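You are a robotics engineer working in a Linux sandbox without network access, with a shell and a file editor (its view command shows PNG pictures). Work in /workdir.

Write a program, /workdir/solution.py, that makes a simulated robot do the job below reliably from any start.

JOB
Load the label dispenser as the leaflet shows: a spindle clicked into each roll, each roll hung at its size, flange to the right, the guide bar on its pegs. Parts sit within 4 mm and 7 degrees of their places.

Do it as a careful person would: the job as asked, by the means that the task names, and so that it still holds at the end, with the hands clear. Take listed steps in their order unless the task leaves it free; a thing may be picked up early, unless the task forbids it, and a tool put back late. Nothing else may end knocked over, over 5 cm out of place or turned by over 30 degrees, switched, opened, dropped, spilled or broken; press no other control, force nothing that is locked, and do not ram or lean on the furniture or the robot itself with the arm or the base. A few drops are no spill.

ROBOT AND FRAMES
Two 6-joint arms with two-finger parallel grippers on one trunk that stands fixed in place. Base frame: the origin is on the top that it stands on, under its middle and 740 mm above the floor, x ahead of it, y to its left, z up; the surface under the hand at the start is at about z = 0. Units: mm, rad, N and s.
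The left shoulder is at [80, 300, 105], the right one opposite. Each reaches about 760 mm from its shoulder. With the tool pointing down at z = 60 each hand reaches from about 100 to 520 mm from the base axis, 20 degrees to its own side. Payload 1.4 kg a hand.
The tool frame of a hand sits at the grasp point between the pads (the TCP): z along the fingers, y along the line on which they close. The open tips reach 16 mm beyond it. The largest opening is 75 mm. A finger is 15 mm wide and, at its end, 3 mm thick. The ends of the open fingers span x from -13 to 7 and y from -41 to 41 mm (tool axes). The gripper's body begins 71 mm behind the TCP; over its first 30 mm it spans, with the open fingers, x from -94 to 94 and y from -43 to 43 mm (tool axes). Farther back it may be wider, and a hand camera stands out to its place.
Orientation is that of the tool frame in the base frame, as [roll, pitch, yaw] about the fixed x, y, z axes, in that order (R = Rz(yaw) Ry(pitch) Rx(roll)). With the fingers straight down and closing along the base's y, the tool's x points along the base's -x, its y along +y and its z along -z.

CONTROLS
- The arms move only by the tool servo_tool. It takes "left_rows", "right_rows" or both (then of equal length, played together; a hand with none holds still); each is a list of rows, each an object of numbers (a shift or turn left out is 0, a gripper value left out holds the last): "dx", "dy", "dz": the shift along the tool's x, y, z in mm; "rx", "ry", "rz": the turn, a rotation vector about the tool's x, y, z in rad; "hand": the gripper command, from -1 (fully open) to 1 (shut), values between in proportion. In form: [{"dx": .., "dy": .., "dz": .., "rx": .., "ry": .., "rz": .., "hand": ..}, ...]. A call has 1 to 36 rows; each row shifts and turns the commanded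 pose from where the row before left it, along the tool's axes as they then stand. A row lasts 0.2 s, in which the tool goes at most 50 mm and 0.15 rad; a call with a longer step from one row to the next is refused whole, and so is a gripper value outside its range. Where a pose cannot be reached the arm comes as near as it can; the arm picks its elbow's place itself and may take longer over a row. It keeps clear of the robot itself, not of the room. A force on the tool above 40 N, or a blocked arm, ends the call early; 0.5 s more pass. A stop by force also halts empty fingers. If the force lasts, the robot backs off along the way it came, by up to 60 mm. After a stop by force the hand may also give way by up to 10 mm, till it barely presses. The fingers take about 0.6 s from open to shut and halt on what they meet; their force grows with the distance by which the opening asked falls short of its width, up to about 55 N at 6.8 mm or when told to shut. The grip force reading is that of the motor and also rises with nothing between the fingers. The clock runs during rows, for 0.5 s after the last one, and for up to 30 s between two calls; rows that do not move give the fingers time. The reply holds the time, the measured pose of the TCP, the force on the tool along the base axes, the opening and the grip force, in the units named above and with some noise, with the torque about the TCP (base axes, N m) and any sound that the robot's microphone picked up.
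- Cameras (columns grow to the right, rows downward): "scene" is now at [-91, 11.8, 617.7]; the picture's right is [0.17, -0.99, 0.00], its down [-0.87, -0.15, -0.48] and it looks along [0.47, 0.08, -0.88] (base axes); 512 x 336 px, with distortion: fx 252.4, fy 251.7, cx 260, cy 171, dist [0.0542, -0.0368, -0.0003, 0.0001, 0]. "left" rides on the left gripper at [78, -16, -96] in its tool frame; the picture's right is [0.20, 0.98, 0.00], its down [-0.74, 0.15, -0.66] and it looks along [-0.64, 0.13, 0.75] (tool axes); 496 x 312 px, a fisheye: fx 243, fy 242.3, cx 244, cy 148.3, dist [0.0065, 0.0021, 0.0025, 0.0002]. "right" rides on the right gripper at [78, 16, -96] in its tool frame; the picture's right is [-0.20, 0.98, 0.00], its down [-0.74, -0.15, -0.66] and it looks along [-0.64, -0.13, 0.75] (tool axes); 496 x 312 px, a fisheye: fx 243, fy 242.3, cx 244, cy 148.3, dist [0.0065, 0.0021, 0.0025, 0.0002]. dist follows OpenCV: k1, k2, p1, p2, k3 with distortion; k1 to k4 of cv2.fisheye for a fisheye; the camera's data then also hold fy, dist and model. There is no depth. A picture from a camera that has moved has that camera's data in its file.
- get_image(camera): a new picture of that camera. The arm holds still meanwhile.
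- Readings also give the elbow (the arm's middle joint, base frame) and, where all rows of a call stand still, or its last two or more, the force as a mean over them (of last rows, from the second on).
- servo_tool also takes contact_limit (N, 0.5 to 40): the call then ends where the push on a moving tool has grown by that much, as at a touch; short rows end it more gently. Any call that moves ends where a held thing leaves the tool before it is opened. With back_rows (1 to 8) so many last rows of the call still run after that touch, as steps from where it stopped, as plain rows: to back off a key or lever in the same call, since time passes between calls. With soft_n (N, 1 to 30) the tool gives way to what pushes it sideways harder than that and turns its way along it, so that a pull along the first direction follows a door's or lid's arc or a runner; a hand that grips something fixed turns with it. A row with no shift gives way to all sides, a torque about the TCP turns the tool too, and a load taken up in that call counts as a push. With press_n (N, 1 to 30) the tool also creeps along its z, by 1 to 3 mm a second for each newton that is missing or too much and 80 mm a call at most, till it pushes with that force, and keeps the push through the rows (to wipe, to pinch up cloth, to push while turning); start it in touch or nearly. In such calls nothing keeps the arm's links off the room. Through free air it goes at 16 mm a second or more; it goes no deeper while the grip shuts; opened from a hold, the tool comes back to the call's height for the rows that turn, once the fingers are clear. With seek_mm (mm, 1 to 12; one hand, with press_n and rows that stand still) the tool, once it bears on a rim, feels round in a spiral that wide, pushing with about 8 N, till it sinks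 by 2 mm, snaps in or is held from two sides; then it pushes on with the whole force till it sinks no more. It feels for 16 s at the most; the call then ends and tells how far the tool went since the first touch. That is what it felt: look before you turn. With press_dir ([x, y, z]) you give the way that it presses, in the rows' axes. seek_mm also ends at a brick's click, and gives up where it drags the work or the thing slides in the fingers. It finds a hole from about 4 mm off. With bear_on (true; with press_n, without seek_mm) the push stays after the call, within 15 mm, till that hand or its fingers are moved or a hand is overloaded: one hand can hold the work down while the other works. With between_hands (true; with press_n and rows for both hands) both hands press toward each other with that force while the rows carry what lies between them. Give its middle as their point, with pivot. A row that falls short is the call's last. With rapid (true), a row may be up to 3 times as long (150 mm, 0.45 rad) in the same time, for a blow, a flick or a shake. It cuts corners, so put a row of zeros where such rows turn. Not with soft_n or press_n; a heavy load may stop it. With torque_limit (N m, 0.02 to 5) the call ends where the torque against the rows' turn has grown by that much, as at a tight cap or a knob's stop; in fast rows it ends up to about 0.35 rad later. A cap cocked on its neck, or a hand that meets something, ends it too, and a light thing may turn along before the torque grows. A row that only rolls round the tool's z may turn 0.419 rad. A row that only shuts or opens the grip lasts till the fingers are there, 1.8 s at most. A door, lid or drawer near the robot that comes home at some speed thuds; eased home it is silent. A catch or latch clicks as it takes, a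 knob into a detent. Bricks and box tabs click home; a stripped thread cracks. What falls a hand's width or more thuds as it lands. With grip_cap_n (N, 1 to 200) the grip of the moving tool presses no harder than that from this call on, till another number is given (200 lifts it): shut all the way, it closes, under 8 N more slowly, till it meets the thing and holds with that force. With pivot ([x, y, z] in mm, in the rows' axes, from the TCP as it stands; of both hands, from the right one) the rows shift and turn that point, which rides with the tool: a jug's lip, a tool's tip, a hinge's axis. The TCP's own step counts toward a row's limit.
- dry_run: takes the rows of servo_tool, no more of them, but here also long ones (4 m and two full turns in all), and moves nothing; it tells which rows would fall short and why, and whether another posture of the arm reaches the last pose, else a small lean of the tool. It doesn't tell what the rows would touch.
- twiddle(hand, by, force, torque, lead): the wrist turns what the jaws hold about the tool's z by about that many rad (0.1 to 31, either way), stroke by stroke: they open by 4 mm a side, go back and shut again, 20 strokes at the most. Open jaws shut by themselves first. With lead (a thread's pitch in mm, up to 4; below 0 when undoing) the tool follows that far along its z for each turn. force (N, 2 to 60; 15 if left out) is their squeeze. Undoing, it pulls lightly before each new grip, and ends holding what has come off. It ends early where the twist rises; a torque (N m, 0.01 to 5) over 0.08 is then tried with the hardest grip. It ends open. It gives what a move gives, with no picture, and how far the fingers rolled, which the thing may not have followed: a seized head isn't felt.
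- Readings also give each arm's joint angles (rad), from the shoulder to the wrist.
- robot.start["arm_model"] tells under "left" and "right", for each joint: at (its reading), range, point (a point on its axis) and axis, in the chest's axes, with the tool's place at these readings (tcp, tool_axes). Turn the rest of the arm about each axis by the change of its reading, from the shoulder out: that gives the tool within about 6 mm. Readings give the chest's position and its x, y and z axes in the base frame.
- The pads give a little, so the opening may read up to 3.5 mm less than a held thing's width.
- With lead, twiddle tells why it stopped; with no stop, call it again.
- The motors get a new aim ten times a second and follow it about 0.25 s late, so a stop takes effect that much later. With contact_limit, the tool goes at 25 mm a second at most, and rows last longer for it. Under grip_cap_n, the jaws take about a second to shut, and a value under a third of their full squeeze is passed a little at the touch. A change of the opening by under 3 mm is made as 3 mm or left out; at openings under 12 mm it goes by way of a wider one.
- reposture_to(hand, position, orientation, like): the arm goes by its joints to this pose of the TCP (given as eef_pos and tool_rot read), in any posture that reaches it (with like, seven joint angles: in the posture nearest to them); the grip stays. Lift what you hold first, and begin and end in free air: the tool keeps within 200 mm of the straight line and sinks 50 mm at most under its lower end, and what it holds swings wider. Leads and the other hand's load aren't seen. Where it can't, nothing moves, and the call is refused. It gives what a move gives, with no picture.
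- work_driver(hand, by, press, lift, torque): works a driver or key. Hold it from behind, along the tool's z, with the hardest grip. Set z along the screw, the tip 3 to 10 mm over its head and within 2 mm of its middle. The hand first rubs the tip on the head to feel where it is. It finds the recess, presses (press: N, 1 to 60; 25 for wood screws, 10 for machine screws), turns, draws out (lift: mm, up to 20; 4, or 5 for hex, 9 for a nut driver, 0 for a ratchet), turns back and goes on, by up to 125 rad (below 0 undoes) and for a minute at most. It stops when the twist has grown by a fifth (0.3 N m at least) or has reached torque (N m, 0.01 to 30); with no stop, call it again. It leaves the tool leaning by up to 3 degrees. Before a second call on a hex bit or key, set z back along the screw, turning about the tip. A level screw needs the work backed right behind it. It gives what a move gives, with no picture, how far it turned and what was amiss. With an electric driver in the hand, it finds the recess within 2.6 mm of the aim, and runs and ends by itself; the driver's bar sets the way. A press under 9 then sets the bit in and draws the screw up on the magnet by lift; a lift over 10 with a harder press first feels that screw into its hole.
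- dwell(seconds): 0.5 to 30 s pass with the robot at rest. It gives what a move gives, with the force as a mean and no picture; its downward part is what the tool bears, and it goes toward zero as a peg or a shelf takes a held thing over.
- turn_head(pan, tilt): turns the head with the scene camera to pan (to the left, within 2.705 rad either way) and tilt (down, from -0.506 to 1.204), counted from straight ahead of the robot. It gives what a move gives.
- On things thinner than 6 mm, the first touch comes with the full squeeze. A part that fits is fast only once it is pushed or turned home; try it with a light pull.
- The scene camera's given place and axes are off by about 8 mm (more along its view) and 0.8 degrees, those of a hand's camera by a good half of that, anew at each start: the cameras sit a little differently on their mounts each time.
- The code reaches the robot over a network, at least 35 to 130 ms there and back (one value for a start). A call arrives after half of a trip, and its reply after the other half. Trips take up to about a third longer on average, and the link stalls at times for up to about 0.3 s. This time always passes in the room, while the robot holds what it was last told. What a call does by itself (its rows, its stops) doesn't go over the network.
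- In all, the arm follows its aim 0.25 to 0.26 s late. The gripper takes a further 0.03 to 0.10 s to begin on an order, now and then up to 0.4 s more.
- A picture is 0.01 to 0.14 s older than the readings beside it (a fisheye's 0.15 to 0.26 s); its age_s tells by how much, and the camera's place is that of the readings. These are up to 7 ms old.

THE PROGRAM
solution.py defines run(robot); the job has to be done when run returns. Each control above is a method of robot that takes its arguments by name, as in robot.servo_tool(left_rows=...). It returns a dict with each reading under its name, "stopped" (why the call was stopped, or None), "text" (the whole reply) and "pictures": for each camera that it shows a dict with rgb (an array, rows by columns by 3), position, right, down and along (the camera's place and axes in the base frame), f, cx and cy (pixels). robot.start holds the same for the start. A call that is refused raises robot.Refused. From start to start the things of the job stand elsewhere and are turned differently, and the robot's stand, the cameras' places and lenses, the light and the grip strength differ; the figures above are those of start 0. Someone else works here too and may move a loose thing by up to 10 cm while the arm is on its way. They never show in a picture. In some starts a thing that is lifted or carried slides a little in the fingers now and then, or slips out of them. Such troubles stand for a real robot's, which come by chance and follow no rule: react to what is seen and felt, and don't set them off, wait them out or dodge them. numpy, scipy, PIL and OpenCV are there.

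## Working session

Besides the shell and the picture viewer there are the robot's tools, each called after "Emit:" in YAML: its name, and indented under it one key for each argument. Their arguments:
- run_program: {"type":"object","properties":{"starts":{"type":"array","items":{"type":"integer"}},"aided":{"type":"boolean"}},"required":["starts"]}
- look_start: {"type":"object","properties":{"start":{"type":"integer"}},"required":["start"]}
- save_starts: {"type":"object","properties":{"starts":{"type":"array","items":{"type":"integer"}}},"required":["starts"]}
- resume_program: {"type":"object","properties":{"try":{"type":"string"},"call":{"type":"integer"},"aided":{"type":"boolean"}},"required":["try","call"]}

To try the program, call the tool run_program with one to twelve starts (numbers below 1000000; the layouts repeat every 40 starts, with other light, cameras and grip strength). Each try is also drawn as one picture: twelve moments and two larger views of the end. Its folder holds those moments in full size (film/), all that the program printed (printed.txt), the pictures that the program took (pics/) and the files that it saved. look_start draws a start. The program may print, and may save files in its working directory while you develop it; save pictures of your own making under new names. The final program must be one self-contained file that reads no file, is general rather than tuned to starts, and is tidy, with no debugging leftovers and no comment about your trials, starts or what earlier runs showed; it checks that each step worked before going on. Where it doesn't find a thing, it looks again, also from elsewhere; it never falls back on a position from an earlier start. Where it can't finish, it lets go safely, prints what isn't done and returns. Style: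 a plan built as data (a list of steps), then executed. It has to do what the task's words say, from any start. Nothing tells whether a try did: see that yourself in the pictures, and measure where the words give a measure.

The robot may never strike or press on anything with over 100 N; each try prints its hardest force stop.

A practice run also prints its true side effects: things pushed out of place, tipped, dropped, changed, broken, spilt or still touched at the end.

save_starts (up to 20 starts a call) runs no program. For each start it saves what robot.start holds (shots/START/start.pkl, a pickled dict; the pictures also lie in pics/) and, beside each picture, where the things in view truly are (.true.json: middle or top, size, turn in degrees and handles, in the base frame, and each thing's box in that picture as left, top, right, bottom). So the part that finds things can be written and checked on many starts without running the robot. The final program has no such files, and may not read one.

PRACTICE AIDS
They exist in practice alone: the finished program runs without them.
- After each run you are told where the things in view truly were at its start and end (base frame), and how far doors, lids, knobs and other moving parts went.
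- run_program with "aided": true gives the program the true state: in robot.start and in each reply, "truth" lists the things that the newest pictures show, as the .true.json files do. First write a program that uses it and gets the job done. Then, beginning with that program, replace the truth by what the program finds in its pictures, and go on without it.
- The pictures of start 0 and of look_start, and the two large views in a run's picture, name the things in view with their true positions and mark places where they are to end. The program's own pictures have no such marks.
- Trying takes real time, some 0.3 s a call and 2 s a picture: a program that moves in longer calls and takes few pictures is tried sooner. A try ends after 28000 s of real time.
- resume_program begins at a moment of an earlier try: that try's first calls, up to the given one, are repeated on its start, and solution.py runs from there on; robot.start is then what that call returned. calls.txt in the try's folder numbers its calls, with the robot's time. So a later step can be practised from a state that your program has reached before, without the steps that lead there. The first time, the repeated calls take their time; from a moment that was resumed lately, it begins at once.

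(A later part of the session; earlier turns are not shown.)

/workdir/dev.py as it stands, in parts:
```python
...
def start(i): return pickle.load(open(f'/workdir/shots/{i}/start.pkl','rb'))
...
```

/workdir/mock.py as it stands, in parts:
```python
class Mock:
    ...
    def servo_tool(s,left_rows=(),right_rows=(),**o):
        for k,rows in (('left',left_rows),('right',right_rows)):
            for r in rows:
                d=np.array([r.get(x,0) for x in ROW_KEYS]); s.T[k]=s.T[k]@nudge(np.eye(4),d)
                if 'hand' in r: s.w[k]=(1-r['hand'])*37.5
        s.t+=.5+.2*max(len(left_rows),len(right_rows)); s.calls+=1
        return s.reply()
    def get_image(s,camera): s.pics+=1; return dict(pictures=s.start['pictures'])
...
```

```bash
cd /workdir && cat src/k_steps.py dev.py e.py rs.sh tr.sh bld.sh mk.sh
```

```text
# ---------------------------------------------------------------- the steps of the job

HOLES = [shift(x, 0, BLOCK_HEIGHT + ROLL_HALF) for x in (0, -HOLE_PITCH, HOLE_PITCH)]
IN_ROLL = shift(0, 0, SEATED)
SLOTS = {colour: shift((k - 1) * SLOT_PITCH - 1.5, 0, SLOT_HEIGHT) @ turn(np.pi / 2 * EY) for k, colour in enumerate(SIZES)}
ON_PEGS = shift(0, PEG[1], PEG[2] + BAR_HALF)


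def press_stance(cell, T, *but):
    """How a hand best pushes straight down on the spindle of a roll that lies at T."""
    shape, room = TOPPED["white"], cell.room(*but)
    return best_of(stance(arm, shape, T, grip, grip.opening, room) for arm in cell.arms.values() for grip in grips_of(shape))


def good_holes(cell):
    """The loading block's holes over which a spindle can be pressed home."""
    small = [thing for thing in cell.things if KINDS[thing.shape].allowed is LOOSE]
    return [hole for hole in HOLES if press_stance(cell, cell["loading block"].T @ hole, *small)]


def is_seated(cell, colour):
    block, roll = cell["loading block"], cell[f"{colour} roll"]
    leeway = 8 if any(arm.load for arm in cell.arms.values()) else 3.5
    return has_spindle(cell, colour) or (block.near and roll.near and any(
        rests_at(cell, roll, block.T @ hole, leeway, 6, 8) for hole in good_holes(cell)))


def seat(cell, colour):
    """Lays the roll over a hole of the loading block, which leaves room for the spindle's stub."""
    block, roll = cell["loading block"], cell[f"{colour} roll"]
    if cell.confirm(block, roll):
        return
    holes = good_holes(cell)
    if not holes:
        raise Trouble("the loading block is out of reach")

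    def nearest(hole):
        place = (block.T @ hole)[:2, 3]
        return min(((norm(thing.T[:2, 3] - place), thing) for thing in cell.lying(roll)
                    if KINDS[thing.shape].allowed is LOOSE), key=lambda pair: pair[0], default=(75, None))

    hole = max(holes, key=lambda hole: min(nearest(hole)[0], 75))
    room, neighbour = nearest(hole)
    if room > 60:
        advance(cell, roll, Goal(block, hole, 9))
    else:
        clear_away(cell, neighbour)


def has_spindle(cell, colour):
    return cell[f"{colour} roll"].shape is not ROLLS[colour]


def insert(cell, colour):
    """Stands a spindle in the roll, flange up."""
    roll = cell[f"{colour} roll"]
    spindles = [thing for thing in cell.things if thing.shape is SPINDLE]
    spindle = min(spindles, key=lambda s: (not cell.holder(s), s.T is None, s.failures, s not in cell.subjects,
                                           0 if s.T is None else apart(s.T, roll.T)))
    advance(cell, spindle, Goal(roll, IN_ROLL, 39, 3))


def is_clicked(cell, colour):
    return cell[f"{colour} roll"].shape is LOADED[colour]


def click(cell, colour):
    """Presses the spindle home; where that cannot be done, takes it out again."""
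    block, roll = cell["loading block"], cell[f"{colour} roll"]
    empty_hands(cell)
    cell.subjects = (roll,)
    if cell.confirm(block, roll):
        return
    step = press_stance(cell, roll.T, roll)
    if not step or not any(rests_at(cell, roll, block.T @ hole, 9, 7, 10) for hole in HOLES):
        return take_apart(cell, roll)
    if not take(cell, roll, step):
        return
    arm = step.arm
    for force in (18, 30, 30):
        if roll.shape is TOPPED[colour]:
            arm.press(force)
            roll.shape = LOADED[colour] if any(word in arm.heard for word in ("snap", "click")) else roll.shape
            trace("  press", force, apply(inv(roll.T), arm.T[:3, 3]), arm.force)
    let_go(arm)
    arm.reset_aim()
    if roll.shape is TOPPED[colour]:
        raise Trouble("the spindle does not click")


def take_apart(cell, roll):
    spindle = Thing("spindle", SPINDLE, roll.T @ IN_ROLL @ shift(0, 0, 1))
    roll.shape, spindle.near = ROLLS[roll.shape.colour], True
    cell.things.append(spindle)
    clear_away(cell, spindle)


def is_hung(cell, colour):
    """This low and this straight between its walls, a roll can only hang with both stubs in their notches."""
    roll = cell[f"{colour} roll"]
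    return roll.near and rests_at(cell, roll, cell["dispenser"].T @ SLOTS[colour], 6.5, 6, 14)


def hang(cell, colour):
    advance(cell, cell[f"{colour} roll"], Goal(cell["dispenser"], SLOTS[colour], 42))


def is_barred(cell, _):
    """Level, this low and in line with the pegs, the bar can only lie with them in its holes."""
    bar = cell["guide bar"]
    if not bar.near or cell.holder(bar):
        return False
    ends = apply(inv(cell["dispenser"].T @ ON_PEGS) @ bar.T, [PEG[0] * EX, -PEG[0] * EX])
    return (np.abs(ends) < (PEG[0] + 15, 5, 7)).all()


def fit_bar(cell, _):
    advance(cell, cell["guide bar"], Goal(cell["dispenser"], ON_PEGS, 34))


def is_ready(cell, _):
    return cell.calibrated


def get_ready(cell, _):
    """Learns the room, and how arms and cameras err."""
    if not cell.fences:
        for arm in cell.arms.values():
            arm.move([HOME])
        cell.robot.turn_head(pan=HEAD[0], tilt=HEAD[1])
        cell.fences = fences(cell.look("scene"))
    calibrate(cell)
    cell.fences = []
    cell.fences, cell.calibrated = fences(cell.look("scene")), True
    cell.survey()


def is_checked(cell, _):
    return cell.checked


def check(cell, _):
    """Sees from close by that all is still in place, and takes the hands clear."""
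    cell.survey()
    dispenser, parts = cell["dispenser"], [thing for thing in cell.things if thing.shape in (BAR, *LOADED.values())]
    cell.subjects = (dispenser,)
    cell.inspect(dispenser, parts)
    for part in parts:
        cell.subjects = (part,)
        cell.confirm(part)
    for arm in cell.arms.values():
        cell.park(arm)
    cell.checked = True


Step = namedtuple("Step", "text is_done do colour")
PLAN = [Step("look around", is_ready, get_ready, None),
        *(step for colour, size in SIZES.items() for step in (
            Step(f"lay roll {size} on the loading block", is_seated, seat, colour),
            Step(f"stand a spindle in roll {size}", has_spindle, insert, colour),
            Step(f"click the spindle into roll {size}", is_clicked, click, colour),
            Step(f"hang roll {size} at its size", is_hung, hang, colour))),
        Step("put the guide bar on its pegs", is_barred, fit_bar, None),
        Step("check the work, with the hands clear", is_checked, check, None)]
MOST_TURNS, MOST_TROUBLES = 150, 14


def recover(cell):
    """After a trouble: notes what the hands still hold, draws them back and looks afresh."""
    cell.rest()
    for thing in cell.subjects:
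        thing.failures, thing.near = thing.failures + 1, False
    for arm in cell.arms.values():
        arm.fumbles += 1
        if arm.load and not arm.holds(arm.grip):
            arm.load.T, arm.load.near, arm.load = None, False, None
        with suppress(Trouble, cell.robot.Refused):
            if arm.load and arm.T[2, 3] < 100:
                arm.glide(shift(0, 0, LIFT) @ arm.T)
            elif not arm.load and (arm.T[2, 3] < 100 or apart(arm.T, cell.other(arm).T) < 70):
                back_off(arm)
            arm.reset_aim()
    if cell.calibrated:
        cell.survey()


def execute(cell):
    """Always works on the first step of the plan that is not, or no longer, done; gives the steps left."""
    troubles = 0
    for _ in range(MOST_TURNS):
        step = next((step for step in PLAN if not step.is_done(cell, step.colour)), None)
        if step is None or troubles > MOST_TROUBLES:
            break
        trace(lambda: mark(cell, step))
        try:
            cell.checked = False
            step.do(cell, step.colour)
        except (Trouble, cell.robot.Refused) as trouble:
            print(f"{step.text}: {trouble}")
            trace("TROUBLE", trouble)
            troubles += 1
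            with suppress(Trouble, cell.robot.Refused):
                recover(cell)
    return [step for step in PLAN if not (cell.calibrated and step.is_done(cell, step.colour))]


def run(robot):
    cell = Cell(robot)
    left = execute(cell)
    for finish in (lambda: empty_hands(cell), *(lambda arm=arm: cell.park(arm) for arm in cell.arms.values())):
        with suppress(Trouble, robot.Refused):
            finish()
    print("Not done: " + "; ".join(step.text for step in left) if left else "The dispenser is loaded.")
import pickle,json,os,sys,glob,time
np.set_printoptions(precision=2, suppress=True, linewidth=170)
def start(i): return pickle.load(open(f'/workdir/shots/{i}/start.pkl','rb'))
def truth(i,cam='scene'): return json.load(open(f'/workdir/shots/{i}/pics/000_{cam}.true.json'))['things']
def picture(f):
    f=f[:-4] if f.endswith('.png') else f
    p=json.load(open(f+'.json')); p['rgb']=cv2.imread(f+'.png')[...,::-1].copy(); return p
def draw(view,shape,T,s=3,im=None,col=(0,255,0),raw=None):
    if im is None: im=cv2.resize(np.clip(view.rgb,0,255).astype(np.uint8)[...,::-1],None,fx=s,fy=s,interpolation=cv2.INTER_CUBIC)
    P=apply(T,shape.outline(apply(inv(T),view.T[:3,3]))[:,:3]); P=P[view.shows(P)]
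    for u in view.pixels(P): cv2.circle(im,tuple(((u+.5)*s-.5).round().astype(int).tolist()),1 if s>2 else 0,col,-1)
    return im
def crop(view,shape,T,s=6,w=50,h=42,both=True):
    u=view.pixels(T[:3,3]).round().astype(int); u=np.clip(u,[w,h],view.size-[w,h])
    a=cv2.resize(np.clip(view.rgb,0,255).astype(np.uint8)[...,::-1],None,fx=s,fy=s,interpolation=cv2.INTER_CUBIC); b=draw(view,shape,T,s,a.copy())
    return np.vstack([i[(u[1]-h)*s:(u[1]+h)*s,(u[0]-w)*s:(u[0]+w)*s] for i in ((a,b) if both else (b,))])
def grid(ims,cols):
    h=max(i.shape[0] for i in ims); w=max(i.shape[1] for i in ims)
    ims=[cv2.copyMakeBorder(i,0,h-i.shape[0],0,w-i.shape[1],0) for i in ims]
    while len(ims)%cols: ims.append(np.zeros_like(ims[0]))
    return np.vstack([np.hstack(ims[i:i+cols]) for i in range(0,len(ims),cols)])
sys.path.insert(0,'/workdir')
CLOCK=dict(t=0,n=0,pic=0); LOG=None
def trace(*a):
    a=[x() if callable(x) else x for x in a]
    if 'cone' in str(a[0]): return
    print(f"[{CLOCK['t']:.0f}s c{CLOCK['n']} p{CLOCK['pic']}]",*[round(x,2) if isinstance(x,float) else x for x in a],file=LOG,flush=True)
def mark(cell,step):
    dump(cell,f"cell_{CLOCK['n']}.pkl"); return '== '+step.text
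TRUTH=[]
def true(name,near=None):
    L=[t for t in TRUTH if name in t['name']]
    return min(L,key=lambda t:0 if near is None else norm(np.array(t['centre'])-near)) if L else None
def err(thing,T):
    t=true(thing.name.split()[-1] if 'block' not in thing.name else thing.name,T[:3,3]) if thing.name!='spindle' else true('roll spindle',T[:3,3])
    if thing.name.endswith('roll'): t=true('label roll',T[:3,3])
    if thing.name=='dispenser': t=true('dispenser base'); T=T@shift(0,-12.5,32)
    if 'block' in thing.name: T=T@shift(0,0,9)
    return f"err {(T[:3,3]-t['centre']).round(1)} t{t['tilt']}" if t else ''
class Counted:
    def __init__(s,r): s.r=r; s.start=r.start; s.Refused=r.Refused
    def __getattr__(s,k):
        def f(**a):
            x=getattr(s.r,k)(**a); CLOCK['n']+=1; CLOCK['t']=x.get('time_s',CLOCK['t'])
            if k=='get_image': CLOCK['pic']=CLOCK['n']
            if 'truth' in x: TRUTH[:]=x['truth'] if isinstance(x['truth'],list) else x['truth']['things']
            if 'heard' in x['text'] or 'sound' in x['text'] or x['stopped']: trace('    TEXT',x['stopped'],[l for l in x['text'].split('\n') if 'sound' in l or 'heard' in l])
            return x
        return f
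_snap=Cell.snap
def _snap2(s,camera):
    x=_snap(s,camera)
    if LOG: dump(s,f"shot_{CLOCK['n']}.pkl",shot=(x.camera,x.arms))
    return x
Cell.snap=_snap2
def dump(cell,name,**more):
    d=dict(arms={s:{k:v for k,v in vars(a).items() if k not in('robot','load','grip')}|{'grip':a.grip and (a.grip.T,a.grip.width),'anchor':a.grip and a.grip.anchor}|{'load':cell.things.index(a.load) if a.load else None} for s,a in cell.arms.items()},
      things=[(t.name,shape_name(t.shape),{k:v for k,v in vars(t).items() if k not in('name','shape')}) for t in cell.things],fences=[f.corners for f in cell.fences],
      rest={k:v for k,v in vars(cell).items() if k not in('robot','arms','things','fences','subjects')},**more)
    pickle.dump(d,open(name,'wb'))
def shapes():
    return dict(SPINDLE=SPINDLE,LB=LOADING_BLOCK,SB=SPINDLE_BLOCK,BAR=BAR,D=DISPENSER,CONE=CONE,DISH=DISH,**ROLLS,**{'L'+k:v for k,v in LOADED.items()},**{'T'+k:v for k,v in TOPPED.items()})
def shape_name(s): return [k for k,v in shapes().items() if v is s][0]
def undump(name,robot=None):
    d=pickle.load(open(name,'rb')); c=Cell.__new__(Cell); c.robot=robot; c.subjects=(); vars(c).update(d['rest']); c.fences=[Solid(f) for f in d['fences']]; c.things=[]; c.arms={}
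    for n,s,v in d['things']:
        t=Thing(n,shapes()[s],v['T']); vars(t).update(v); c.things.append(t)
    for s,v in d['arms'].items():
        a=Arm.__new__(Arm); vars(a).update(dict(fumbles=0,balks=[],trail=[])|v); a.robot=robot; a.grip=a.grip and Grip(*a.grip); a.grip and setattr(a.grip,'anchor',v.get('anchor',a.grip.T)); a.load=None if a.load is None else c.things[a.load]; c.arms[s]=a
    return c,d
def gname(g): return f"w{g.width:.0f}z{apply(inv(g.T),PAD)[2]:.0f}t{np.arctan2(g.T[0,2],-g.T[2,2])/DEG:.0f}"+(f"x{apply(inv(g.T),PAD)[0]:.0f}" if g.width==14 else '')
def say(cell,thing,step):
    if step is None: return 'NOWAY'
    if isinstance(step,Meeting): return f"pass>{cell.other(step.giver).side[0].upper()} {gname(step.taken)} c{step.cost:.1f}"
    return f"{'put' if cell.holder(thing) else 'take'} {step.arm.side[0].upper()} {gname(step.grip)} tilt{angle_between(step.T[:3,2],-EZ)/DEG:.0f} c{step.cost:.1f}"
def shot(run,n):
    """cell and view of picture n (call count as in the trace)"""
    d0=f'/workdir/runs/{run}/'; c,d=undump(d0+f'shot_{n}.pkl'); cam,arms=d['shot']
    ns=sorted(int(f.split('_')[-1][:-4]) for f in glob.glob(d0+'shot_*.pkl')); fs=sorted(glob.glob(d0+'pics/*.png'))[-len(ns):]
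    f=fs[ns.index(n)]; assert cam in f
    return c,c.view(Shot(cam,picture(f),arms))
def plot(ys,lim,w=260,h=170):
    im=np.full((h,w,3),255,np.uint8)
    for g in (-.5,0,.5): y=int(h/2-g*h/2); cv2.line(im,(0,y),(w,y),(200,200,200),1)
    for y,col in zip(ys,((200,0,0),(0,0,0),(0,0,220))):
        P=np.c_[np.linspace(4,w-4,len(y)),h/2-np.clip(np.array(y)/lim,-1,1)*h/2].astype(np.int32); cv2.polylines(im,[P],False,col,1,cv2.LINE_AA)
        if col[0]:
            for p in P: cv2.circle(im,tuple(p.tolist()),2,col,-1)
    cv2.rectangle(im,(0,0),(w-1,h-1),(0,0,0)); return im
def show(run,n,names,s=2,box=None):
    c,v=shot(run,n); im=None
    for name,col in zip(names,((0,255,0),(0,0,255),(255,0,255))):
        t=c[name] if name!='s' else min((t for t in c.things if t.shape is SPINDLE and t.T is not None),key=lambda t:(not c.holder(t),apart(t.T,c['white roll'].T))); a=c.holder(t)
        if a: c.measure(v,a); T=a.T@a.grip.T
        else: c.sight(v,t); T=t.T
        im=draw(c.unhidden(v,t),t.shape,T,s,im,col)
    u=v.pixels(T[:3,3]).astype(int); u=np.clip(u,(100,80),v.size-(100,80))
    return im[(u[1]-80)*s:(u[1]+80)*s,(u[0]-100)*s:(u[0]+100)*s]
_run=run
def run(robot):
    global LOG,MOST_TROUBLES
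    LOG=open('trace.txt','w'); MOST_TROUBLES=5
    _run(Counted(robot))
#!/bin/bash
# dev: build for a resume: rs.sh RUN CALL
echo "RUN,CALL='$1',$2" > /tmp/rc.py; /workdir/bld.sh /tmp/rc.py /workdir/r.py
#!/bin/bash
# dev: condensed trace
grep -v -e "sight" -e "^\[.*\] \(left\|right\|scene\) " -e " glide " /workdir/runs/$1*_start$2/trace.txt | awk '{k=$0; sub(/^\[[^]]*\] /,"",k); if (k!=p || k !~ /^==/) print; if (k ~ /^==/) p=k}' | cut -c1-150
#!/bin/bash
cat /workdir/src/*.py /workdir/dev.py "$@" > /workdir/solution.py; python3 -m py_compile /workdir/solution.py
#!/bin/bash
# dev: run a script after the sources
cat /workdir/src/*.py /workdir/dev.py "$1" > /tmp/t_$$.py; shift; OMP_NUM_THREADS=1 OPENBLAS_NUM_THREADS=1 python3 /tmp/t_$$.py "$@"
```

```bash
cd /workdir && ls runs/027_start14 runs/027_start14/pics | tail -30; cat x2.py; cat runs/027_start14/printed.txt | tail -20; cat r.py
```

```text
runs/027_start14:
calls.txt
film
film.png
pics
printed.txt
solution.py

runs/027_start14/pics:
542_right.json
542_right.png
543_scene.json
543_scene.png
def run(robot):
    global LOG
    LOG=None
    c,d=undump('/workdir/runs/026_start14/shot_473.pkl',Counted(robot))
    c.rest(); a=c.arms['right']; l=c.arms['left']; l.aim=l.q
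    print(a.q,a.T,a.leeway(a.q))
    robot.get_image(camera='right')
    P=(a.T@shift(0,0,16))[:3,3]
    postures,_=c.viewpoints(l,P,170); room=c.room(extra=a.solids()+CLUTTER); n=0
    eyes=np.array([(l.frames(q)[4]@l.mount)[:3,3] for q in postures])
    for want in ((-100,60,100),):
      for k in np.argsort(np.linalg.norm(eyes-P-want,axis=1)):
        if l.clearance(postures[k],room,OPEN,(),21,20)>20: c.go(l,postures[k]); r=robot.get_image(camera='left'); print(eyes[k]-P,[t for t in r['truth'] if 'bar' in t['name'] or 'disp' in t['name']]); break
    robot.get_image(camera='scene')
[ 1.09  0.6   1.33  1.19  1.57 -0.37] [[ -0.07  -1.     0.02 259.85]
 [ -1.     0.07  -0.02  26.48]
 [  0.02  -0.02  -1.    50.22]
 [  0.     0.     0.     1.  ]] 0.30419334661963177
_trace=trace
def trace(*a):
    t=true('guide bar')
    _trace(*a,*([{k:v for k,v in t.items() if k in('centre','yaw','tilt')}] if t and str(a[0]).startswith('  ') and 'glide' not in str(a[0]) else []))
def run(robot):
    global LOG,MOST_TROUBLES
    LOG=open('trace.txt','w'); MOST_TROUBLES=2
    r=Counted(robot); c,d=undump(f'/workdir/runs/{RUN}/cell_{CALL}.pkl',r); CLOCK['n']=CALL
    for a in c.arms.values(): a.read(robot.start)
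    print([s.text for s in execute(c)])
```

View /workdir/runs/027_start14/film.png

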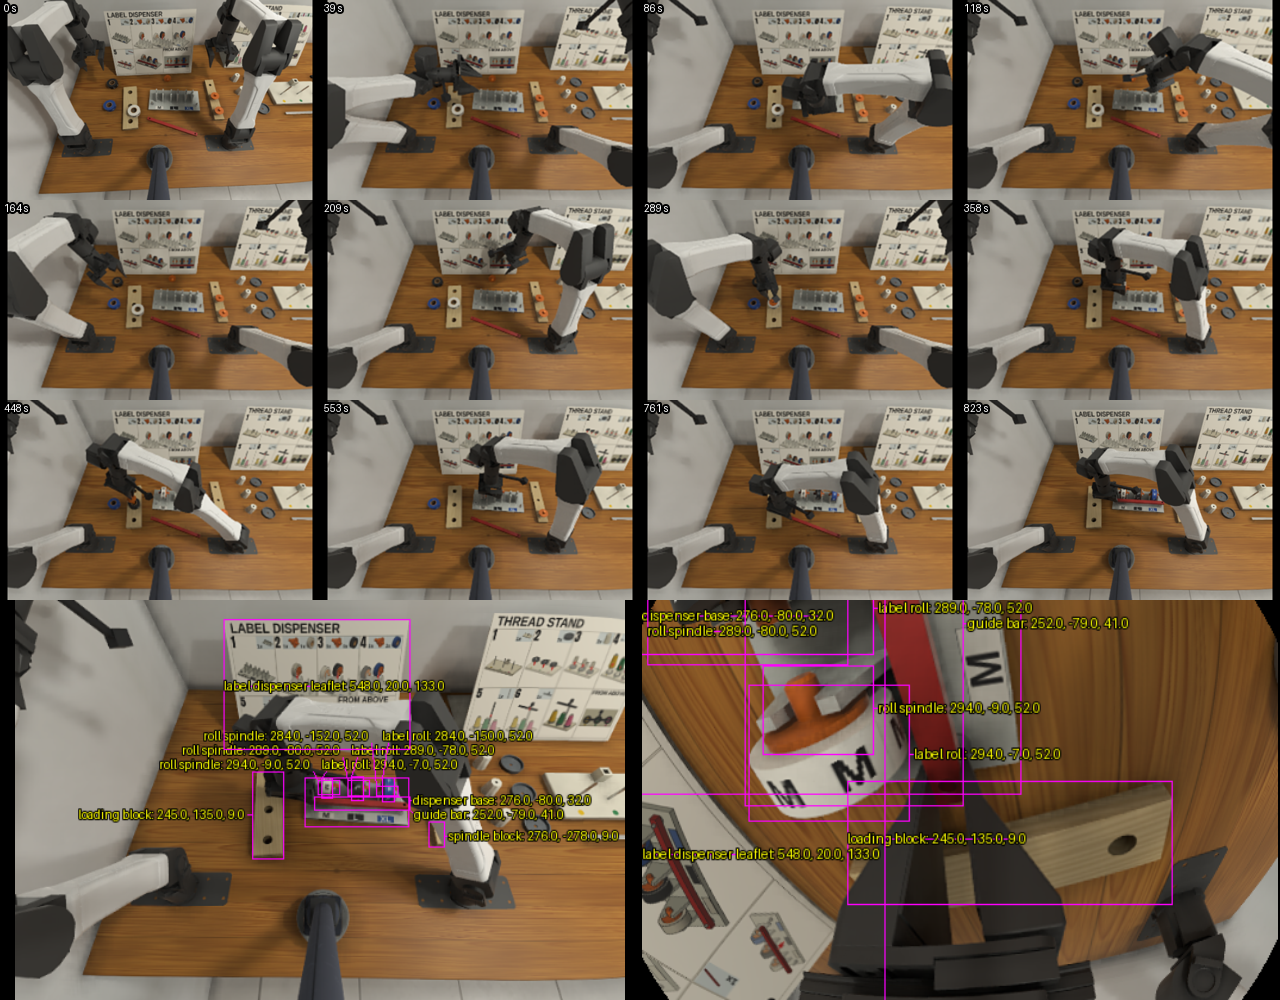

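```bash
cd /workdir && cat > t.py <<'E'
im=cv2.imread('/workdir/runs/027_start14/pics/542_right.png')
cv2.imwrite('/workdir/v/a.png',cv2.resize(im[20:300,100:400],None,fx=3.5,fy=3.5,interpolation=cv2.INTER_CUBIC))
E
./mk.sh t.py; ./tr.sh 026 14 | sed -n '/guide bar/,$p' | head -120
```

```text
[749s c446 p446] == put the guide bar on its pegs
[753s c449 p449] guide bar take R w14z3t0x108 tilt0 c2.8
[767s c459 p453]   shut right 13.4
[771s c463 p463]   in hand 0.82 [-1.54 -0.5   1.19  0.42 -0.42 -0.1 ] err [-0.4 -0.2 -0.2] t0
[771s c463 p463] guide bar put R w14z3t0x107 tilt1 c2.2
[775s c466 p466]   in hand 0.81 [-1.67 -0.48  0.94  0.19 -0.23 -0.11] err [-0.1 -0.8 -1.8] t1
[780s c469 p469]   in hand 0.82 [-0.88 -0.32 -0.14  0.06 -0.12 -0.16] err [ 0.  -2.   0.8] t16
[787s c473 p473]   in hand 0.81 [-1.13 -0.4   0.19 -0.13 -0.22 -0.14] err [ 0.6 -1.1 -0.3] t0
[795s c480 p473]    lower [0.53 1.58 9.12] [2.  3.6 4.3]
[796s c481 p473]    lower [0.13 1.75 8.47] [3.1 5.3 7.5]
[797s c482 p473]    lower [1.3  0.86 7.91] [2.2 2.8 8.3]
[801s c483 p473]    circle 1.5 [ 1.98 -0.13  8.64] [-2.8 -3.8  1.8]
[802s c484 p473]    lower [-0.25  1.06  7.81] [-2.  -4.8  4.9]
[803s c485 p473]    lower [1.31 0.76 7.93] [1.2 2.4 9.4]
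[808s c486 p473]    circle 2.5 [ 1.68 -0.14  8.4 ] [-3.2 -1.8  1.9]
[809s c487 p473]    lower [-0.24  1.36  7.93] [-2.1 -4.3  5. ]
[810s c488 p473]    lower [1.21 0.86 7.93] [-0.1  2.2  9.2]
[815s c489 p473]    circle 3.5 [ 1.65 -0.13  8.46] [-2.6 -4.8  1.8]
[816s c490 p473]    lower [-0.06  1.06  8.1 ] [-2.8 -4.3  4.6]
[817s c491 p473]    lower [1.   0.56 7.63] [-2.4 -4.8  6.1]
[822s c492 p473]    circle 4.5 [ 2.17 -0.44  8.69] [-2.7 -2.1  2. ]
[823s c493 p473]    lower [0.25 1.36 8.05] [-2.6 -5.1  3.9]
[824s c494 p473]    lower [1.11 1.06 8.04] [-0.4 -1.3  6.9]
[827s c495 p473]    lower [1.77 0.97 8.52] [1.6 5.2 5.4]
[828s c496 p473]    lower [1.56 0.96 7.87] [2.  6.  9.3]
[832s c497 p473]    circle 1.5 [1.43 0.46 8.1 ] [-1.3 -2.4  2.9]
[833s c498 p473]    lower [1.33 0.66 7.42] [-2.7 -5.3  5.4]
[834s c499 p473]    lower [-0.51  1.65  7.4 ] [-0.9 -1.7  8. ]
[838s c500 p473]    circle 2.5 [0.91 0.76 7.97] [-2.5 -3.8  1.9]
[840s c501 p473]    lower [0.06 1.46 7.78] [-0.1 -0.1  7.2]
[841s c502 p473]    lower [0.63 1.06 7.39] [-1.5 -1.9  7.9]
[845s c503 p473]    circle 3.5 [1.6  0.46 8.27] [-2.5 -0.7  3.1]
[847s c504 p473]    lower [-0.33  1.55  7.58] [-2.6 -5.4  4.7]
[848s c505 p473]    lower [0.93 0.86 7.5 ] [-1.6 -1.4  7.3]
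[852s c506 p473]    circle 4.5 [1.67 0.38 8.08] [-2.  -1.5  2.8]
[854s c507 p473]    lower [0.05 1.66 7.78] [-1.3 -3.5  6.2]
[854s c508 p473]    lower [0.14 1.56 7.69] [0.5 1.7 8.7]
[857s c509 p473] TROUBLE the guide bar stops 17 mm above its place
[874s c517 p517] guide bar put R w14z3t0x107 tilt0 c2.8
[886s c521 p521]   in hand 0.8 [-1.14 -0.42 -1.2   0.11  0.44 -0.13] err [-1.  -0.3 -3. ] t2
[890s c524 p524]   in hand 0.83 [-1.23 -0.59 -1.18  0.47  0.56 -0.22] err [ 2.1 -2.1 -2. ] t17
[896s c528 p528]   in hand 0.79 [-1.07 -0.41 -1.97 -0.08  0.81 -0.11] err [ 0.6 -0.1 -1.6] t2
[910s c540 p528]    lower [0.54 1.74 8.9 ] [1.1 1.6 4.4]
[911s c541 p528]    lower [0.34 1.72 8.5 ] [1.7 4.9 8. ]
[912s c542 p528]    lower [1.7  0.83 7.92] [-1.2 -1.4  8.6]
[916s c543 p528]    circle 1.5 [1.99 0.43 8.53] [-3.1 -4.3  2.7]
[917s c544 p528]    lower [0.35 1.72 8.1 ] [-0.5 -3.2  6.5]
[918s c545 p528]    lower [1.42 1.22 8.01] [-0.2  0.7  8.6]
[922s c546 p528]    circle 2.5 [1.94 0.43 8.64] [-2.5 -2.4  4. ]
[923s c547 p528]    lower [0.43 1.52 8.07] [-1.8 -3.1  5.8]
[924s c548 p528]    lower [0.44 1.61 7.97] [0.  0.2 8.2]
[929s c549 p528]    circle 3.5 [2.06 0.43 8.46] [-3.  -3.5  3.1]
[930s c550 p528]    lower [0.44 1.71 8.29] [-1.4 -3.   6.3]
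[931s c551 p528]    lower [1.69 0.82 8.09] [-0.3  1.   8. ]
[936s c552 p528]    circle 4.5 [ 2.56 -0.17  8.48] [-4.6 -3.5  2.8]
[937s c553 p528]    lower [0.43 1.41 8.13] [-0.8 -3.4  5.4]
[938s c554 p528]    lower [0.53 1.32 8.11] [-1.9 -4.3  5.4]
[941s c555 p528]    lower [1.86 1.22 8.59] [1.5 6.4 6.8]
[942s c556 p528]    lower [1.75 1.22 8.  ] [ 1.5  6.6 10.2]
[946s c557 p528]    circle 1.5 [1.72 1.12 8.28] [-0.5  1.2  5.7]
[947s c558 p528]    lower [0.08 1.82 7.57] [-1.5 -2.   7.6]
[948s c559 p528]    lower [1.24 1.22 7.7 ] [0.2 2.9 9.9]
[952s c560 p528]    circle 2.5 [1.28 0.73 8.33] [-1.4 -2.3  4.9]
[954s c561 p528]    lower [-0.14  1.52  8.08] [-1.6 -1.2  7.1]
[954s c562 p528]    lower [0.84 1.02 7.68] [-0.4 -0.7  9.4]
[959s c563 p528]    circle 3.5 [1.91 0.03 8.32] [-3.8 -3.5  3. ]
[961s c564 p528]    lower [0.27 1.73 7.7 ] [-1.8 -2.2  6.9]
[962s c565 p528]    lower [1.24 1.13 7.51] [0.1 0.1 9.7]
[967s c566 p528]    circle 4.5 [1.98 0.63 8.17] [-2.3 -2.   4.3]
[968s c567 p528]    lower [-0.03  1.61  8.06] [ 0.  -1.8  7.2]
[969s c568 p528]    lower [1.43 1.22 7.58] [-0.2 -0.4  8.9]
[972s c569 p528] TROUBLE the guide bar stops 17 mm above its place
[991s c577 p574]    lower [ 1.69  1.87 12.16] [0.2 0.3 0.7]
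[992s c578 p574]    lower [0.76 2.95 2.23] [-0.4  0.4  0.9]
[994s c579 p574]    lower [ 0.1   1.45 -2.6 ] [0.7 2.3 0. ]
[1006s c587 p587] guide bar take R w14z3t0x108 tilt0 c2.9
[1019s c596 p591]   shut right 13.4
[1024s c600 p600]   in hand 0.81 [-1.   -0.3   0.08  0.7  -0.07 -0.06] err [-1.4  0.3  0.4] t0
[1024s c600 p600] guide bar put R w14z3t0x108 tilt1 c2.7
[1027s c603 p603]   in hand 0.81 [-1.28 -0.53  0.84  0.01 -0.35 -0.18] err [ 0.5 -1.1 -0.1] t1
[1032s c606 p606]   in hand 0.85 [-1.23 -0.5   0.54  0.46 -0.21 -0.15] err [ 0.7 -2.  -0.1] t16
[1038s c610 p610]   in hand 0.81 [-1.14 -0.51  0.37 -0.12 -0.26 -0.21] err [-0.8  0.7 -0.7] t1
[1046s c617 p610]    lower [1.6  2.39 9.09] [1.9 2.8 4.6]
[1047s c618 p610]    lower [0.91 2.56 8.24] [2.6 5.1 8.1]
[1048s c619 p610]    lower [0.83 2.55 7.52] [ 0.6  1.8 10.3]
[1052s c620 p610]    circle 1.5 [2.36 0.97 8.34] [-3.3 -2.8  1.2]
[1053s c621 p610]    lower [0.43 1.77 7.96] [-0.9 -3.7  5.7]
[1054s c622 p610]    lower [1.89 1.87 7.76] [-0.5  0.9  8.6]
[1059s c623 p610]    circle 2.5 [2.47 0.67 8.36] [-3.  -4.   2.3]
[1060s c624 p610]    lower [0.72 1.77 7.77] [-0.9 -1.8  6.3]
[1062s c625 p610]    lower [0.82 1.97 7.56] [ 0.9 -1.9  8.1]
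[1066s c626 p610]    circle 3.5 [2.61 0.29 8.56] [-4.8 -5.8  1.3]
[1067s c627 p610]    lower [0.9  1.67 8.07] [-1.8 -4.3  5.8]
[1068s c628 p610]    lower [0.74 1.67 7.9 ] [-1.8 -3.6  7. ]
[1073s c629 p610]    circle 4.5 [2.82 0.08 8.35] [-4.  -5.2  0.9]
[1074s c630 p610]    lower [1.2  1.77 8.13] [-0.6 -3.2  5.3]
[1075s c631 p610]    lower [1.14 1.67 8.07] [-0.9 -3.7  5.3]
[1078s c632 p610]    lower [1.97 1.08 8.15] [1.2 6.2 6.5]
[1079s c633 p610]    lower [2.02 1.19 7.8 ] [1.6 3.6 8.8]
[1083s c634 p610]    circle 1.5 [1.9  0.89 8.2 ] [-2.5 -3.8  1.9]
[1084s c635 p610]    lower [0.26 2.18 7.66] [ 0.3 -0.6  8. ]
[1085s c636 p610]    lower [1.81 1.19 7.2 ] [-2.9 -2.9  7.6]
[1089s c637 p610]    circle 2.5 [1.78 0.59 7.76] [-2.6 -4.1  2.4]
[1091s c638 p610]    lower [0.76 1.98 7.48] [-1.3 -2.4  6.6]
[1092s c639 p610]    lower [1.62 1.28 7.18] [-0.6 -2.4  8.7]
[1097s c640 p610]    circle 3.5 [2.16 0.39 7.87] [-3.3 -3.4  3. ]
[1098s c641 p610]    lower [0.65 1.57 7.59] [-1.7 -3.6  6. ]
[1099s c642 p610]    lower [2.   0.99 7.28] [-0.6  0.7 10.1]
[1104s c643 p610]    circle 4.5 [2.36 0.18 8.13] [-3.5 -2.9  2.7]
[1105s c644 p610]    lower [0.44 1.98 7.82] [-2.3 -4.1  4.3]
[1106s c645 p610]    lower [1.71 1.29 7.54] [-0.1 -0.6  7.7]
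[1109s c646 p610] TROUBLE the guide bar stops 17 mm above its place
[1125s c654 p654] guide bar put R w14z3t0x107 tilt0 c2.7
[1136s c658 p658]   in hand 0.81 [-1.19 -0.34 -1.43 -0.06  0.66 -0.04] err [-1.  -0.3 -2.6] t2
[1140s c661 p661]   in hand 0.86 [-1.36 -0.61 -1.15  0.38  0.65 -0.17] err [ 1.3 -1.9 -2.4] t17
[1147s c665 p665]   in hand 0.79 [-0.8  -0.29 -2.28 -0.04  0.81 -0.02] err [ 0.4 -0.2 -2. ] t2
[1160s c677 p665]    lower [2.29 2.32 8.96] [-0.9 -2.9  2.6]
[1161s c678 p665]    lower [0.95 3.8  8.58] [4.2 6.9 8.5]
[1162s c679 p665]    lower [2.1  2.6  8.22] [ 2.   4.2 11.4]
[1166s c680 p665]    circle 1.5 [2.77 2.21 8.95] [-0.2  1.   4.8]
```

View /workdir/v/a.png

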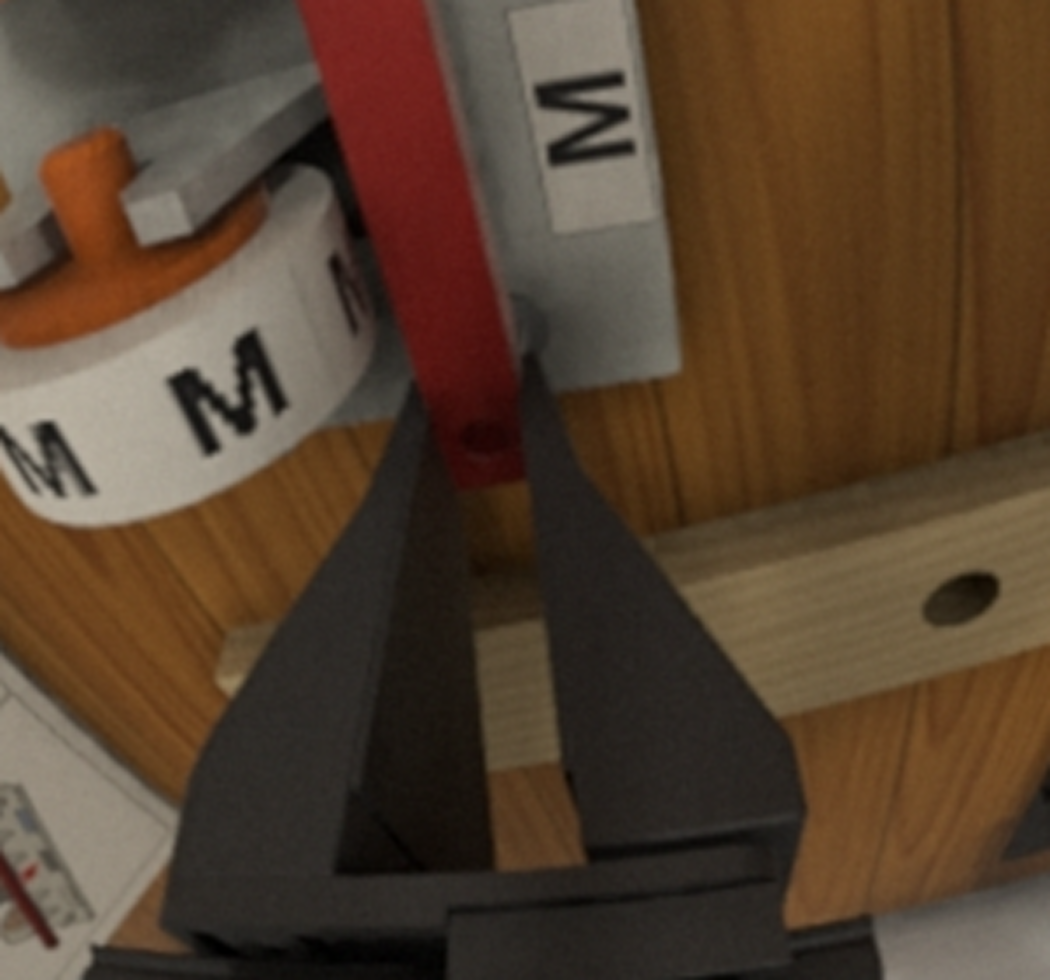

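```bash
cd /workdir; grep -l "seek_mm" runs/*/solution.py | head -20; grep -l "seek_mm" *.py
```

```text
(no output)
```

```bash
cd /workdir && for r in runs/02[2-6]_start*; do echo "#### $r"; sed -n '/== put the guide bar/,$p' $r/trace.txt | grep -e "lower" -e "circle" -e "swept" -e "put [LR]" -e TROUBLE | awk '{printf "%s\n",$0}' | cut -c1-90 | head -${N:-9}; done 2>/dev/null | head -170
```

```text
#### runs/022_start1
#### runs/022_start2
#### runs/022_start4
[732s c429 p429] guide bar put L w14z5t31x112 tilt31 c2.2
[745s c440 p435]    lower [ 0.7  -0.79  7.46] [-0.2  1.   2.3]
[746s c441 p435]    lower [-0.43 -0.6  -1.94] [-0.8  0.   0.3]
[750s c442 p435]    swept (0, np.float64(-0.22250957819954068)) [-0.63 -0.62  9.67]
[752s c443 p435]    swept (1.6, np.float64(0.4176682691767593)) [-0.82  0.43  9.53]
[757s c444 p435]    swept (-1.6, np.float64(-0.39936427100283284)) [0.79 0.03 7.1 ]
[760s c446 p435]    lower [ 0.17 -0.21  1.05] [-1.2 -0.4  2.9]
#### runs/022_start5
#### runs/023_start1
[856s c502 p502] guide bar put L w14z4t-1x108 tilt1 c1.6
[870s c512 p508]    lower [-0.15  0.22  5.17] [ 0.5 -0.3  2. ]
[872s c513 p508]    lower [-0.79 -0.02  0.11] [-0.6  0.4  2.2]
[876s c514 p508]    swept (0, np.float64(-0.21873844443106433)) [-0.24  0.82  6.47]
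[878s c515 p508]    swept (1.6, np.float64(0.3226009043216412)) [-1.1   1.47  9.22]
[882s c516 p508]    swept (-1.6, np.float64(-0.3202497144830396)) [-0.2   1.36 10.27]
[885s c518 p508]    lower [-0.56  1.15  2.93] [-0.4 -1.5  0.8]
[886s c519 p508]    lower [-0.81 -0.22 -1.24] [-0.2 -0.3  1.7]
#### runs/023_start10
[752s c432 p432] guide bar put R w14z3t-1x108 tilt1 c2.8
[768s c442 p438]    lower [-1.35  0.12  4.23] [ 0.2 -0.2  1.4]
[770s c443 p438]    lower [-0.54 -0.49 -1.75] [ 0.6 -0.6  0.8]
[774s c444 p438]    swept (0, np.float64(0.11869714051849367)) [-0.81 -1.51  8.28]
[776s c445 p438]    swept (1.6, np.float64(0.5099438405205369)) [-0.61 -0.32  6.69]
[781s c446 p438]    swept (-1.6, np.float64(-0.40404719370515113)) [-1.43 -0.77  7.43]
[784s c448 p438]    lower [-1.22 -0.69 -1.99] [-0.8 -0.1  0.8]
[827s c473 p473] white roll put L w56z3t-122 tilt32 c1.2
[839s c484 p478]    lower [-0.59  0.31 32.89] [0.5 0.6 1.7]
#### runs/023_start2
#### runs/023_start5
#### runs/023_start6
[910s c531 p531] TROUBLE the guide bar is not held out as planned
[992s c580 p580] TROUBLE the guide bar is not held out as planned
[1028s c597 p597] TROUBLE the guide bar is not held out as planned
[1114s c650 p650] TROUBLE the guide bar is not held out as planned
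[1148s c667 p667] TROUBLE the guide bar is not held out as planned
[1169s c677 p674]    lower [ 0.97 -0.24 16.4 ] [-0.5  1.   1.7]
[1170s c678 p674]    lower [ 0.13 -1.48  7.81] [0.2 0.5 1.1]
[1172s c679 p674]    lower [ 0.6  -1.25 -0.35] [-1.1 -0.7  1.6]
#### runs/023_start7
#### runs/023_start8
#### runs/023_start9
[969s c579 p579] guide bar put R w14z4t21x111 tilt21 c2.1
[987s c594 p585]    lower [-0.73 -0.36  4.72] [-0.5  0.3  0.9]
[988s c595 p585]    lower [-1.06  1.46 -0.47] [0.6 0.4 1.7]
[992s c596 p585]    swept (0, np.float64(0.2808177749993065)) [-1.44  0.95  6.47]
[995s c597 p585]    swept (1.6, np.float64(0.7430629358389288)) [ 0.45 -0.78 10.35]
[999s c598 p585]    swept (-1.6, np.float64(0.29484644580600505)) [-1.73  0.91  7.34]
[1002s c600 p585]    lower [-0.66  0.31  1.96] [ 1.2 -0.5  2.6]
[1003s c601 p585]    lower [-0.77  0.37 -0.13] [-0.8 -1.1  1.8]
#### runs/024_start2
[818s c477 p477] guide bar put L w14z4t1x107 tilt2 c1.7
[831s c489 p483]    lower [-0.97 -0.11  6.02] [-0.5 -1.4  3.3]
[833s c490 p483]    lower [-1.08 -1.01  5.41] [0.2 1.1 8.5]
[834s c491 p483]    lower [-0.88  0.18  4.98] [-2.8  1.2 12.5]
[838s c492 p483]    circle 1.5 [-0.26 -1.06  5.31] [-5.8  1.1  6.7]
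[839s c493 p483]    lower [ 0.12 -0.07  5.06] [-4.3  0.6 10.3]
[840s c494 p483]    lower [-0.18 -1.27  4.84] [-3.5  1.9 13.5]
[844s c495 p483]    circle 2.5 [ 0.34 -1.51  5.3 ] [-4.7  0.5  7.3]
[845s c496 p483]    lower [ 0.23 -0.76  5.12] [-4.3  0.2 10.7]
#### runs/024_start5
#### runs/024_start6
[832s c482 p482] guide bar put L w14z5t0x107 tilt1 c3.4
[864s c507 p488]    lower [-2.59  1.61  7.26] [ 0.1 -0.1  1.3]
[865s c508 p488]    lower [-1.51  1.34  2.08] [ 0.7 -0.5  1.8]
[866s c509 p488]    lower [-1.51  2.15  0.69] [ 2.3 -1.   0. ]
[870s c510 p488]    swept (0, np.float64(-0.6641355559987819)) [-0.6   3.37 12.93]
[873s c511 p488]    swept (1.6, np.float64(-0.14023074728612922)) [ 1.32  4.3  13.  ]
[878s c512 p488]    swept (-1.6, np.float64(-3.7863867130863755)) [-1.92  2.58 13.74]
[882s c513 p488]    swept (1.6, np.float64(-0.3309816559361265)) [ 1.    4.41 13.34]
[888s c514 p488]    swept (-2.4, np.float64(-4.063358408399138)) [-2.02  1.75  8.97]
#### runs/024_start7
[724s c438 p432] TROUBLE the guide bar is not between the fingers
[759s c454 p454] TROUBLE no grip serves to move the guide bar
[762s c457 p454] TROUBLE the left arm has no free way
[767s c460 p454] TROUBLE the left arm has no free way
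[771s c463 p454] TROUBLE the left arm has no free way
[775s c466 p454] TROUBLE the left arm has no free way
#### runs/024_start8
#### runs/025_start5
#### runs/026_start11
[827s c490 p490] guide bar put L w14z5t11x110 tilt11 c1.8
[851s c507 p500]    lower [-0.33 -0.    6.75] [0.9 0.4 1.3]
[852s c508 p500]    lower [ 0.55 -1.81  6.28] [-0.3  1.6  6.4]
[854s c509 p500]    lower [ 0.74 -1.99  5.9 ] [ 0.5  2.5 11.1]
[857s c510 p500]    circle 1.5 [ 1.34 -2.69  6.19] [-3.2  1.2  5. ]
[858s c511 p500]    lower [ 1.53 -2.39  5.89] [-0.9  1.3 10.8]
[859s c512 p500]    lower [ 1.23 -2.79  5.81] [ 0.2  3.3 12.4]
[863s c513 p500]    circle 2.5 [ 2.44 -3.8   6.21] [-4.2  1.8  5.9]
[864s c514 p500]    lower [ 2.82 -2.79  5.94] [0.3 0.5 9.7]
#### runs/026_start12
[919s c569 p569] guide bar put R w14z4t10x110 tilt10 c2.1
[952s c590 p579]    lower [ 0.66 -0.97  5.93] [-1.3  1.6  1.8]
[953s c591 p579]    lower [0.47 1.23 5.37] [ 1.2 -2.4  8.5]
[954s c592 p579]    lower [0.97 0.03 4.98] [ 0.  -1.4 11.3]
[959s c593 p579]    circle 1.5 [1.77 0.21 5.25] [-2.8  0.1  6. ]
[960s c594 p579]    lower [1.07 1.46 5.13] [-1.  -3.3  8.8]
[961s c595 p579]    lower [1.07 1.87 4.92] [ 0.1 -4.  12.1]
[965s c596 p579]    circle 2.5 [2.57 1.52 5.15] [-4.2 -0.6  5. ]
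[966s c597 p579]    lower [2.08 2.77 4.85] [-2.8 -4.6  8.6]
#### runs/026_start13
[807s c483 p482] guide bar put R w14z4t-30x-110 tilt30 c3.8
[826s c500 p489]    lower [1.21 1.57 7.05] [ 1.  -0.9  2.2]
[828s c501 p489]    lower [1.41 3.32 3.53] [-0.9 -0.7  3.1]
[829s c502 p489]    lower [0.72 3.58 1.82] [-1.6 -2.4  3.2]
[830s c503 p489]    lower [1.89 2.19 1.15] [-1.1  0.1  2.1]
[833s c504 p489]    swept (0, np.float64(0.10145999020222303)) [ 1.23  2.85 10.89]
[836s c505 p489]    swept (1.6, np.float64(1.1021679865034304)) [0.67 2.66 9.02]
[840s c506 p489]    swept (-1.6, np.float64(0.10674663499689652)) [-0.01  2.16  8.5 ]
[843s c508 p489]    lower [0.77 1.58 2.93] [-0.1  1.2  2.7]
#### runs/026_start14
[771s c463 p463] guide bar put R w14z3t0x107 tilt1 c2.2
[795s c480 p473]    lower [0.53 1.58 9.12] [2.  3.6 4.3]
[796s c481 p473]    lower [0.13 1.75 8.47] [3.1 5.3 7.5]
[797s c482 p473]    lower [1.3  0.86 7.91] [2.2 2.8 8.3]
[801s c483 p473]    circle 1.5 [ 1.98 -0.13  8.64] [-2.8 -3.8  1.8]
[802s c484 p473]    lower [-0.25  1.06  7.81] [-2.  -4.8  4.9]
[803s c485 p473]    lower [1.31 0.76 7.93] [1.2 2.4 9.4]
[808s c486 p473]    circle 2.5 [ 1.68 -0.14  8.4 ] [-3.2 -1.8  1.9]
[809s c487 p473]    lower [-0.24  1.36  7.93] [-2.1 -4.3  5. ]
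#### runs/026_start2
[861s c516 p516] guide bar put L w14z4t0x107 tilt2 c1.8
[877s c529 p526]    lower [-0.28 -0.26  6.28] [0.7 0.5 2. ]
[879s c530 p526]    lower [-0.3  -0.15  5.47] [1.2 0.2 7.8]
[880s c531 p526]    lower [-0.39 -0.83  4.99] [-0.3  2.2 12.9]
[884s c532 p526]    circle 1.5 [ 0.43 -0.5   5.14] [-4.3  0.4  6.5]
[886s c533 p526]    lower [ 0.51 -0.23  4.88] [-3.7  0.3 10.5]
[887s c534 p526]    lower [ 0.21 -0.87  4.77] [-1.4  1.2 13.2]
[891s c535 p526]    circle 2.5 [ 1.23 -0.66  5.24] [-4.4  0.1  5.7]
[892s c536 p526]    lower [ 1.23 -1.02  5.32] [-2.4  0.6  8.6]
#### runs/026_start5
#### runs/026_start7
[732s c432 p432] guide bar put L w14z5t-30x-111 tilt30 c2.9
[747s c444 p438]    lower [0.7  0.05 5.31] [-3.2 -0.5 -0.1]
[748s c445 p438]    lower [ 0.36  0.12 -0.51] [0.6 0.1 2.1]
[751s c446 p438]    swept (0, np.float64(-0.2427828104446159)) [ 0.23 -0.59  7.86]
[753s c447 p438]    swept (1.6, np.float64(0.6699495550382486)) [-0.39 -0.2   7.73]
[758s c448 p438]    swept (-1.6, np.float64(-0.005500170349831613)) [1.15 0.81 7.78]
[761s c450 p438]    lower [-0.2  -0.29 -0.46] [0.3 0.8 2.3]
#### runs/026_start8
[868s c504 p504] guide bar put L w14z3t-0x108 tilt1 c4.2
[899s c526 p514]    lower [-0.86 -0.92  5.12] [ 4.1 -6.1  0.4]
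[900s c527 p514]    lower [-0.04 -1.35  1.43] [ 0.  -1.7  1.9]
[902s c528 p514]    lower [ 0.47 -0.61 -0.86] [0.3 0.1 1. ]
[906s c529 p514]    swept (0, np.float64(-0.04319702896413331)) [ 0.06 -0.16  4.77]
[908s c530 p514]    swept (1.6, np.float64(0.4144141433735456)) [ 0.92 -0.04  8.66]
[912s c531 p514]    swept (-1.6, np.float64(-0.6795133590109619)) [-1.78 -0.43  9.71]
[915s c533 p514]    lower [ 0.05 -0.54  4.54] [ 0.9 -3.1  3.3]
[916s c534 p514]    lower [-0.03 -0.4  -1.86] [ 0.6 -3.3  3.2]
```

```bash
cd /workdir && cat > x3.py <<'E'
def run(robot):
    side='right' if robot.start['right_width']<20 else 'left'
    T0=np.array(robot.start[side+'_eef_pos']); R=Rotation.from_euler('xyz',robot.start[side+'_tool_rot']).as_matrix()
    print(side,T0)
    r=robot.servo_tool(**{side+'_rows':[{}]*4},press_n=8,seek_mm=8,press_dir=(-R[2]).tolist())
    print(r['text']); print(np.array(r[side+'_eef_pos'])-T0)
    r=robot.get_image(camera=side); print([t for t in r['truth'] if 'bar' in t['name']])
E
./bld.sh x3.py; sed -n 480,484p runs/026_start14/calls.txt | cut -c1-200
```

```text
480 794.9 s servo_tool
481 796.2 s servo_tool
482 797.4 s servo_tool
483 801.2 s servo_tool
484 802.4 s servo_tool
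```

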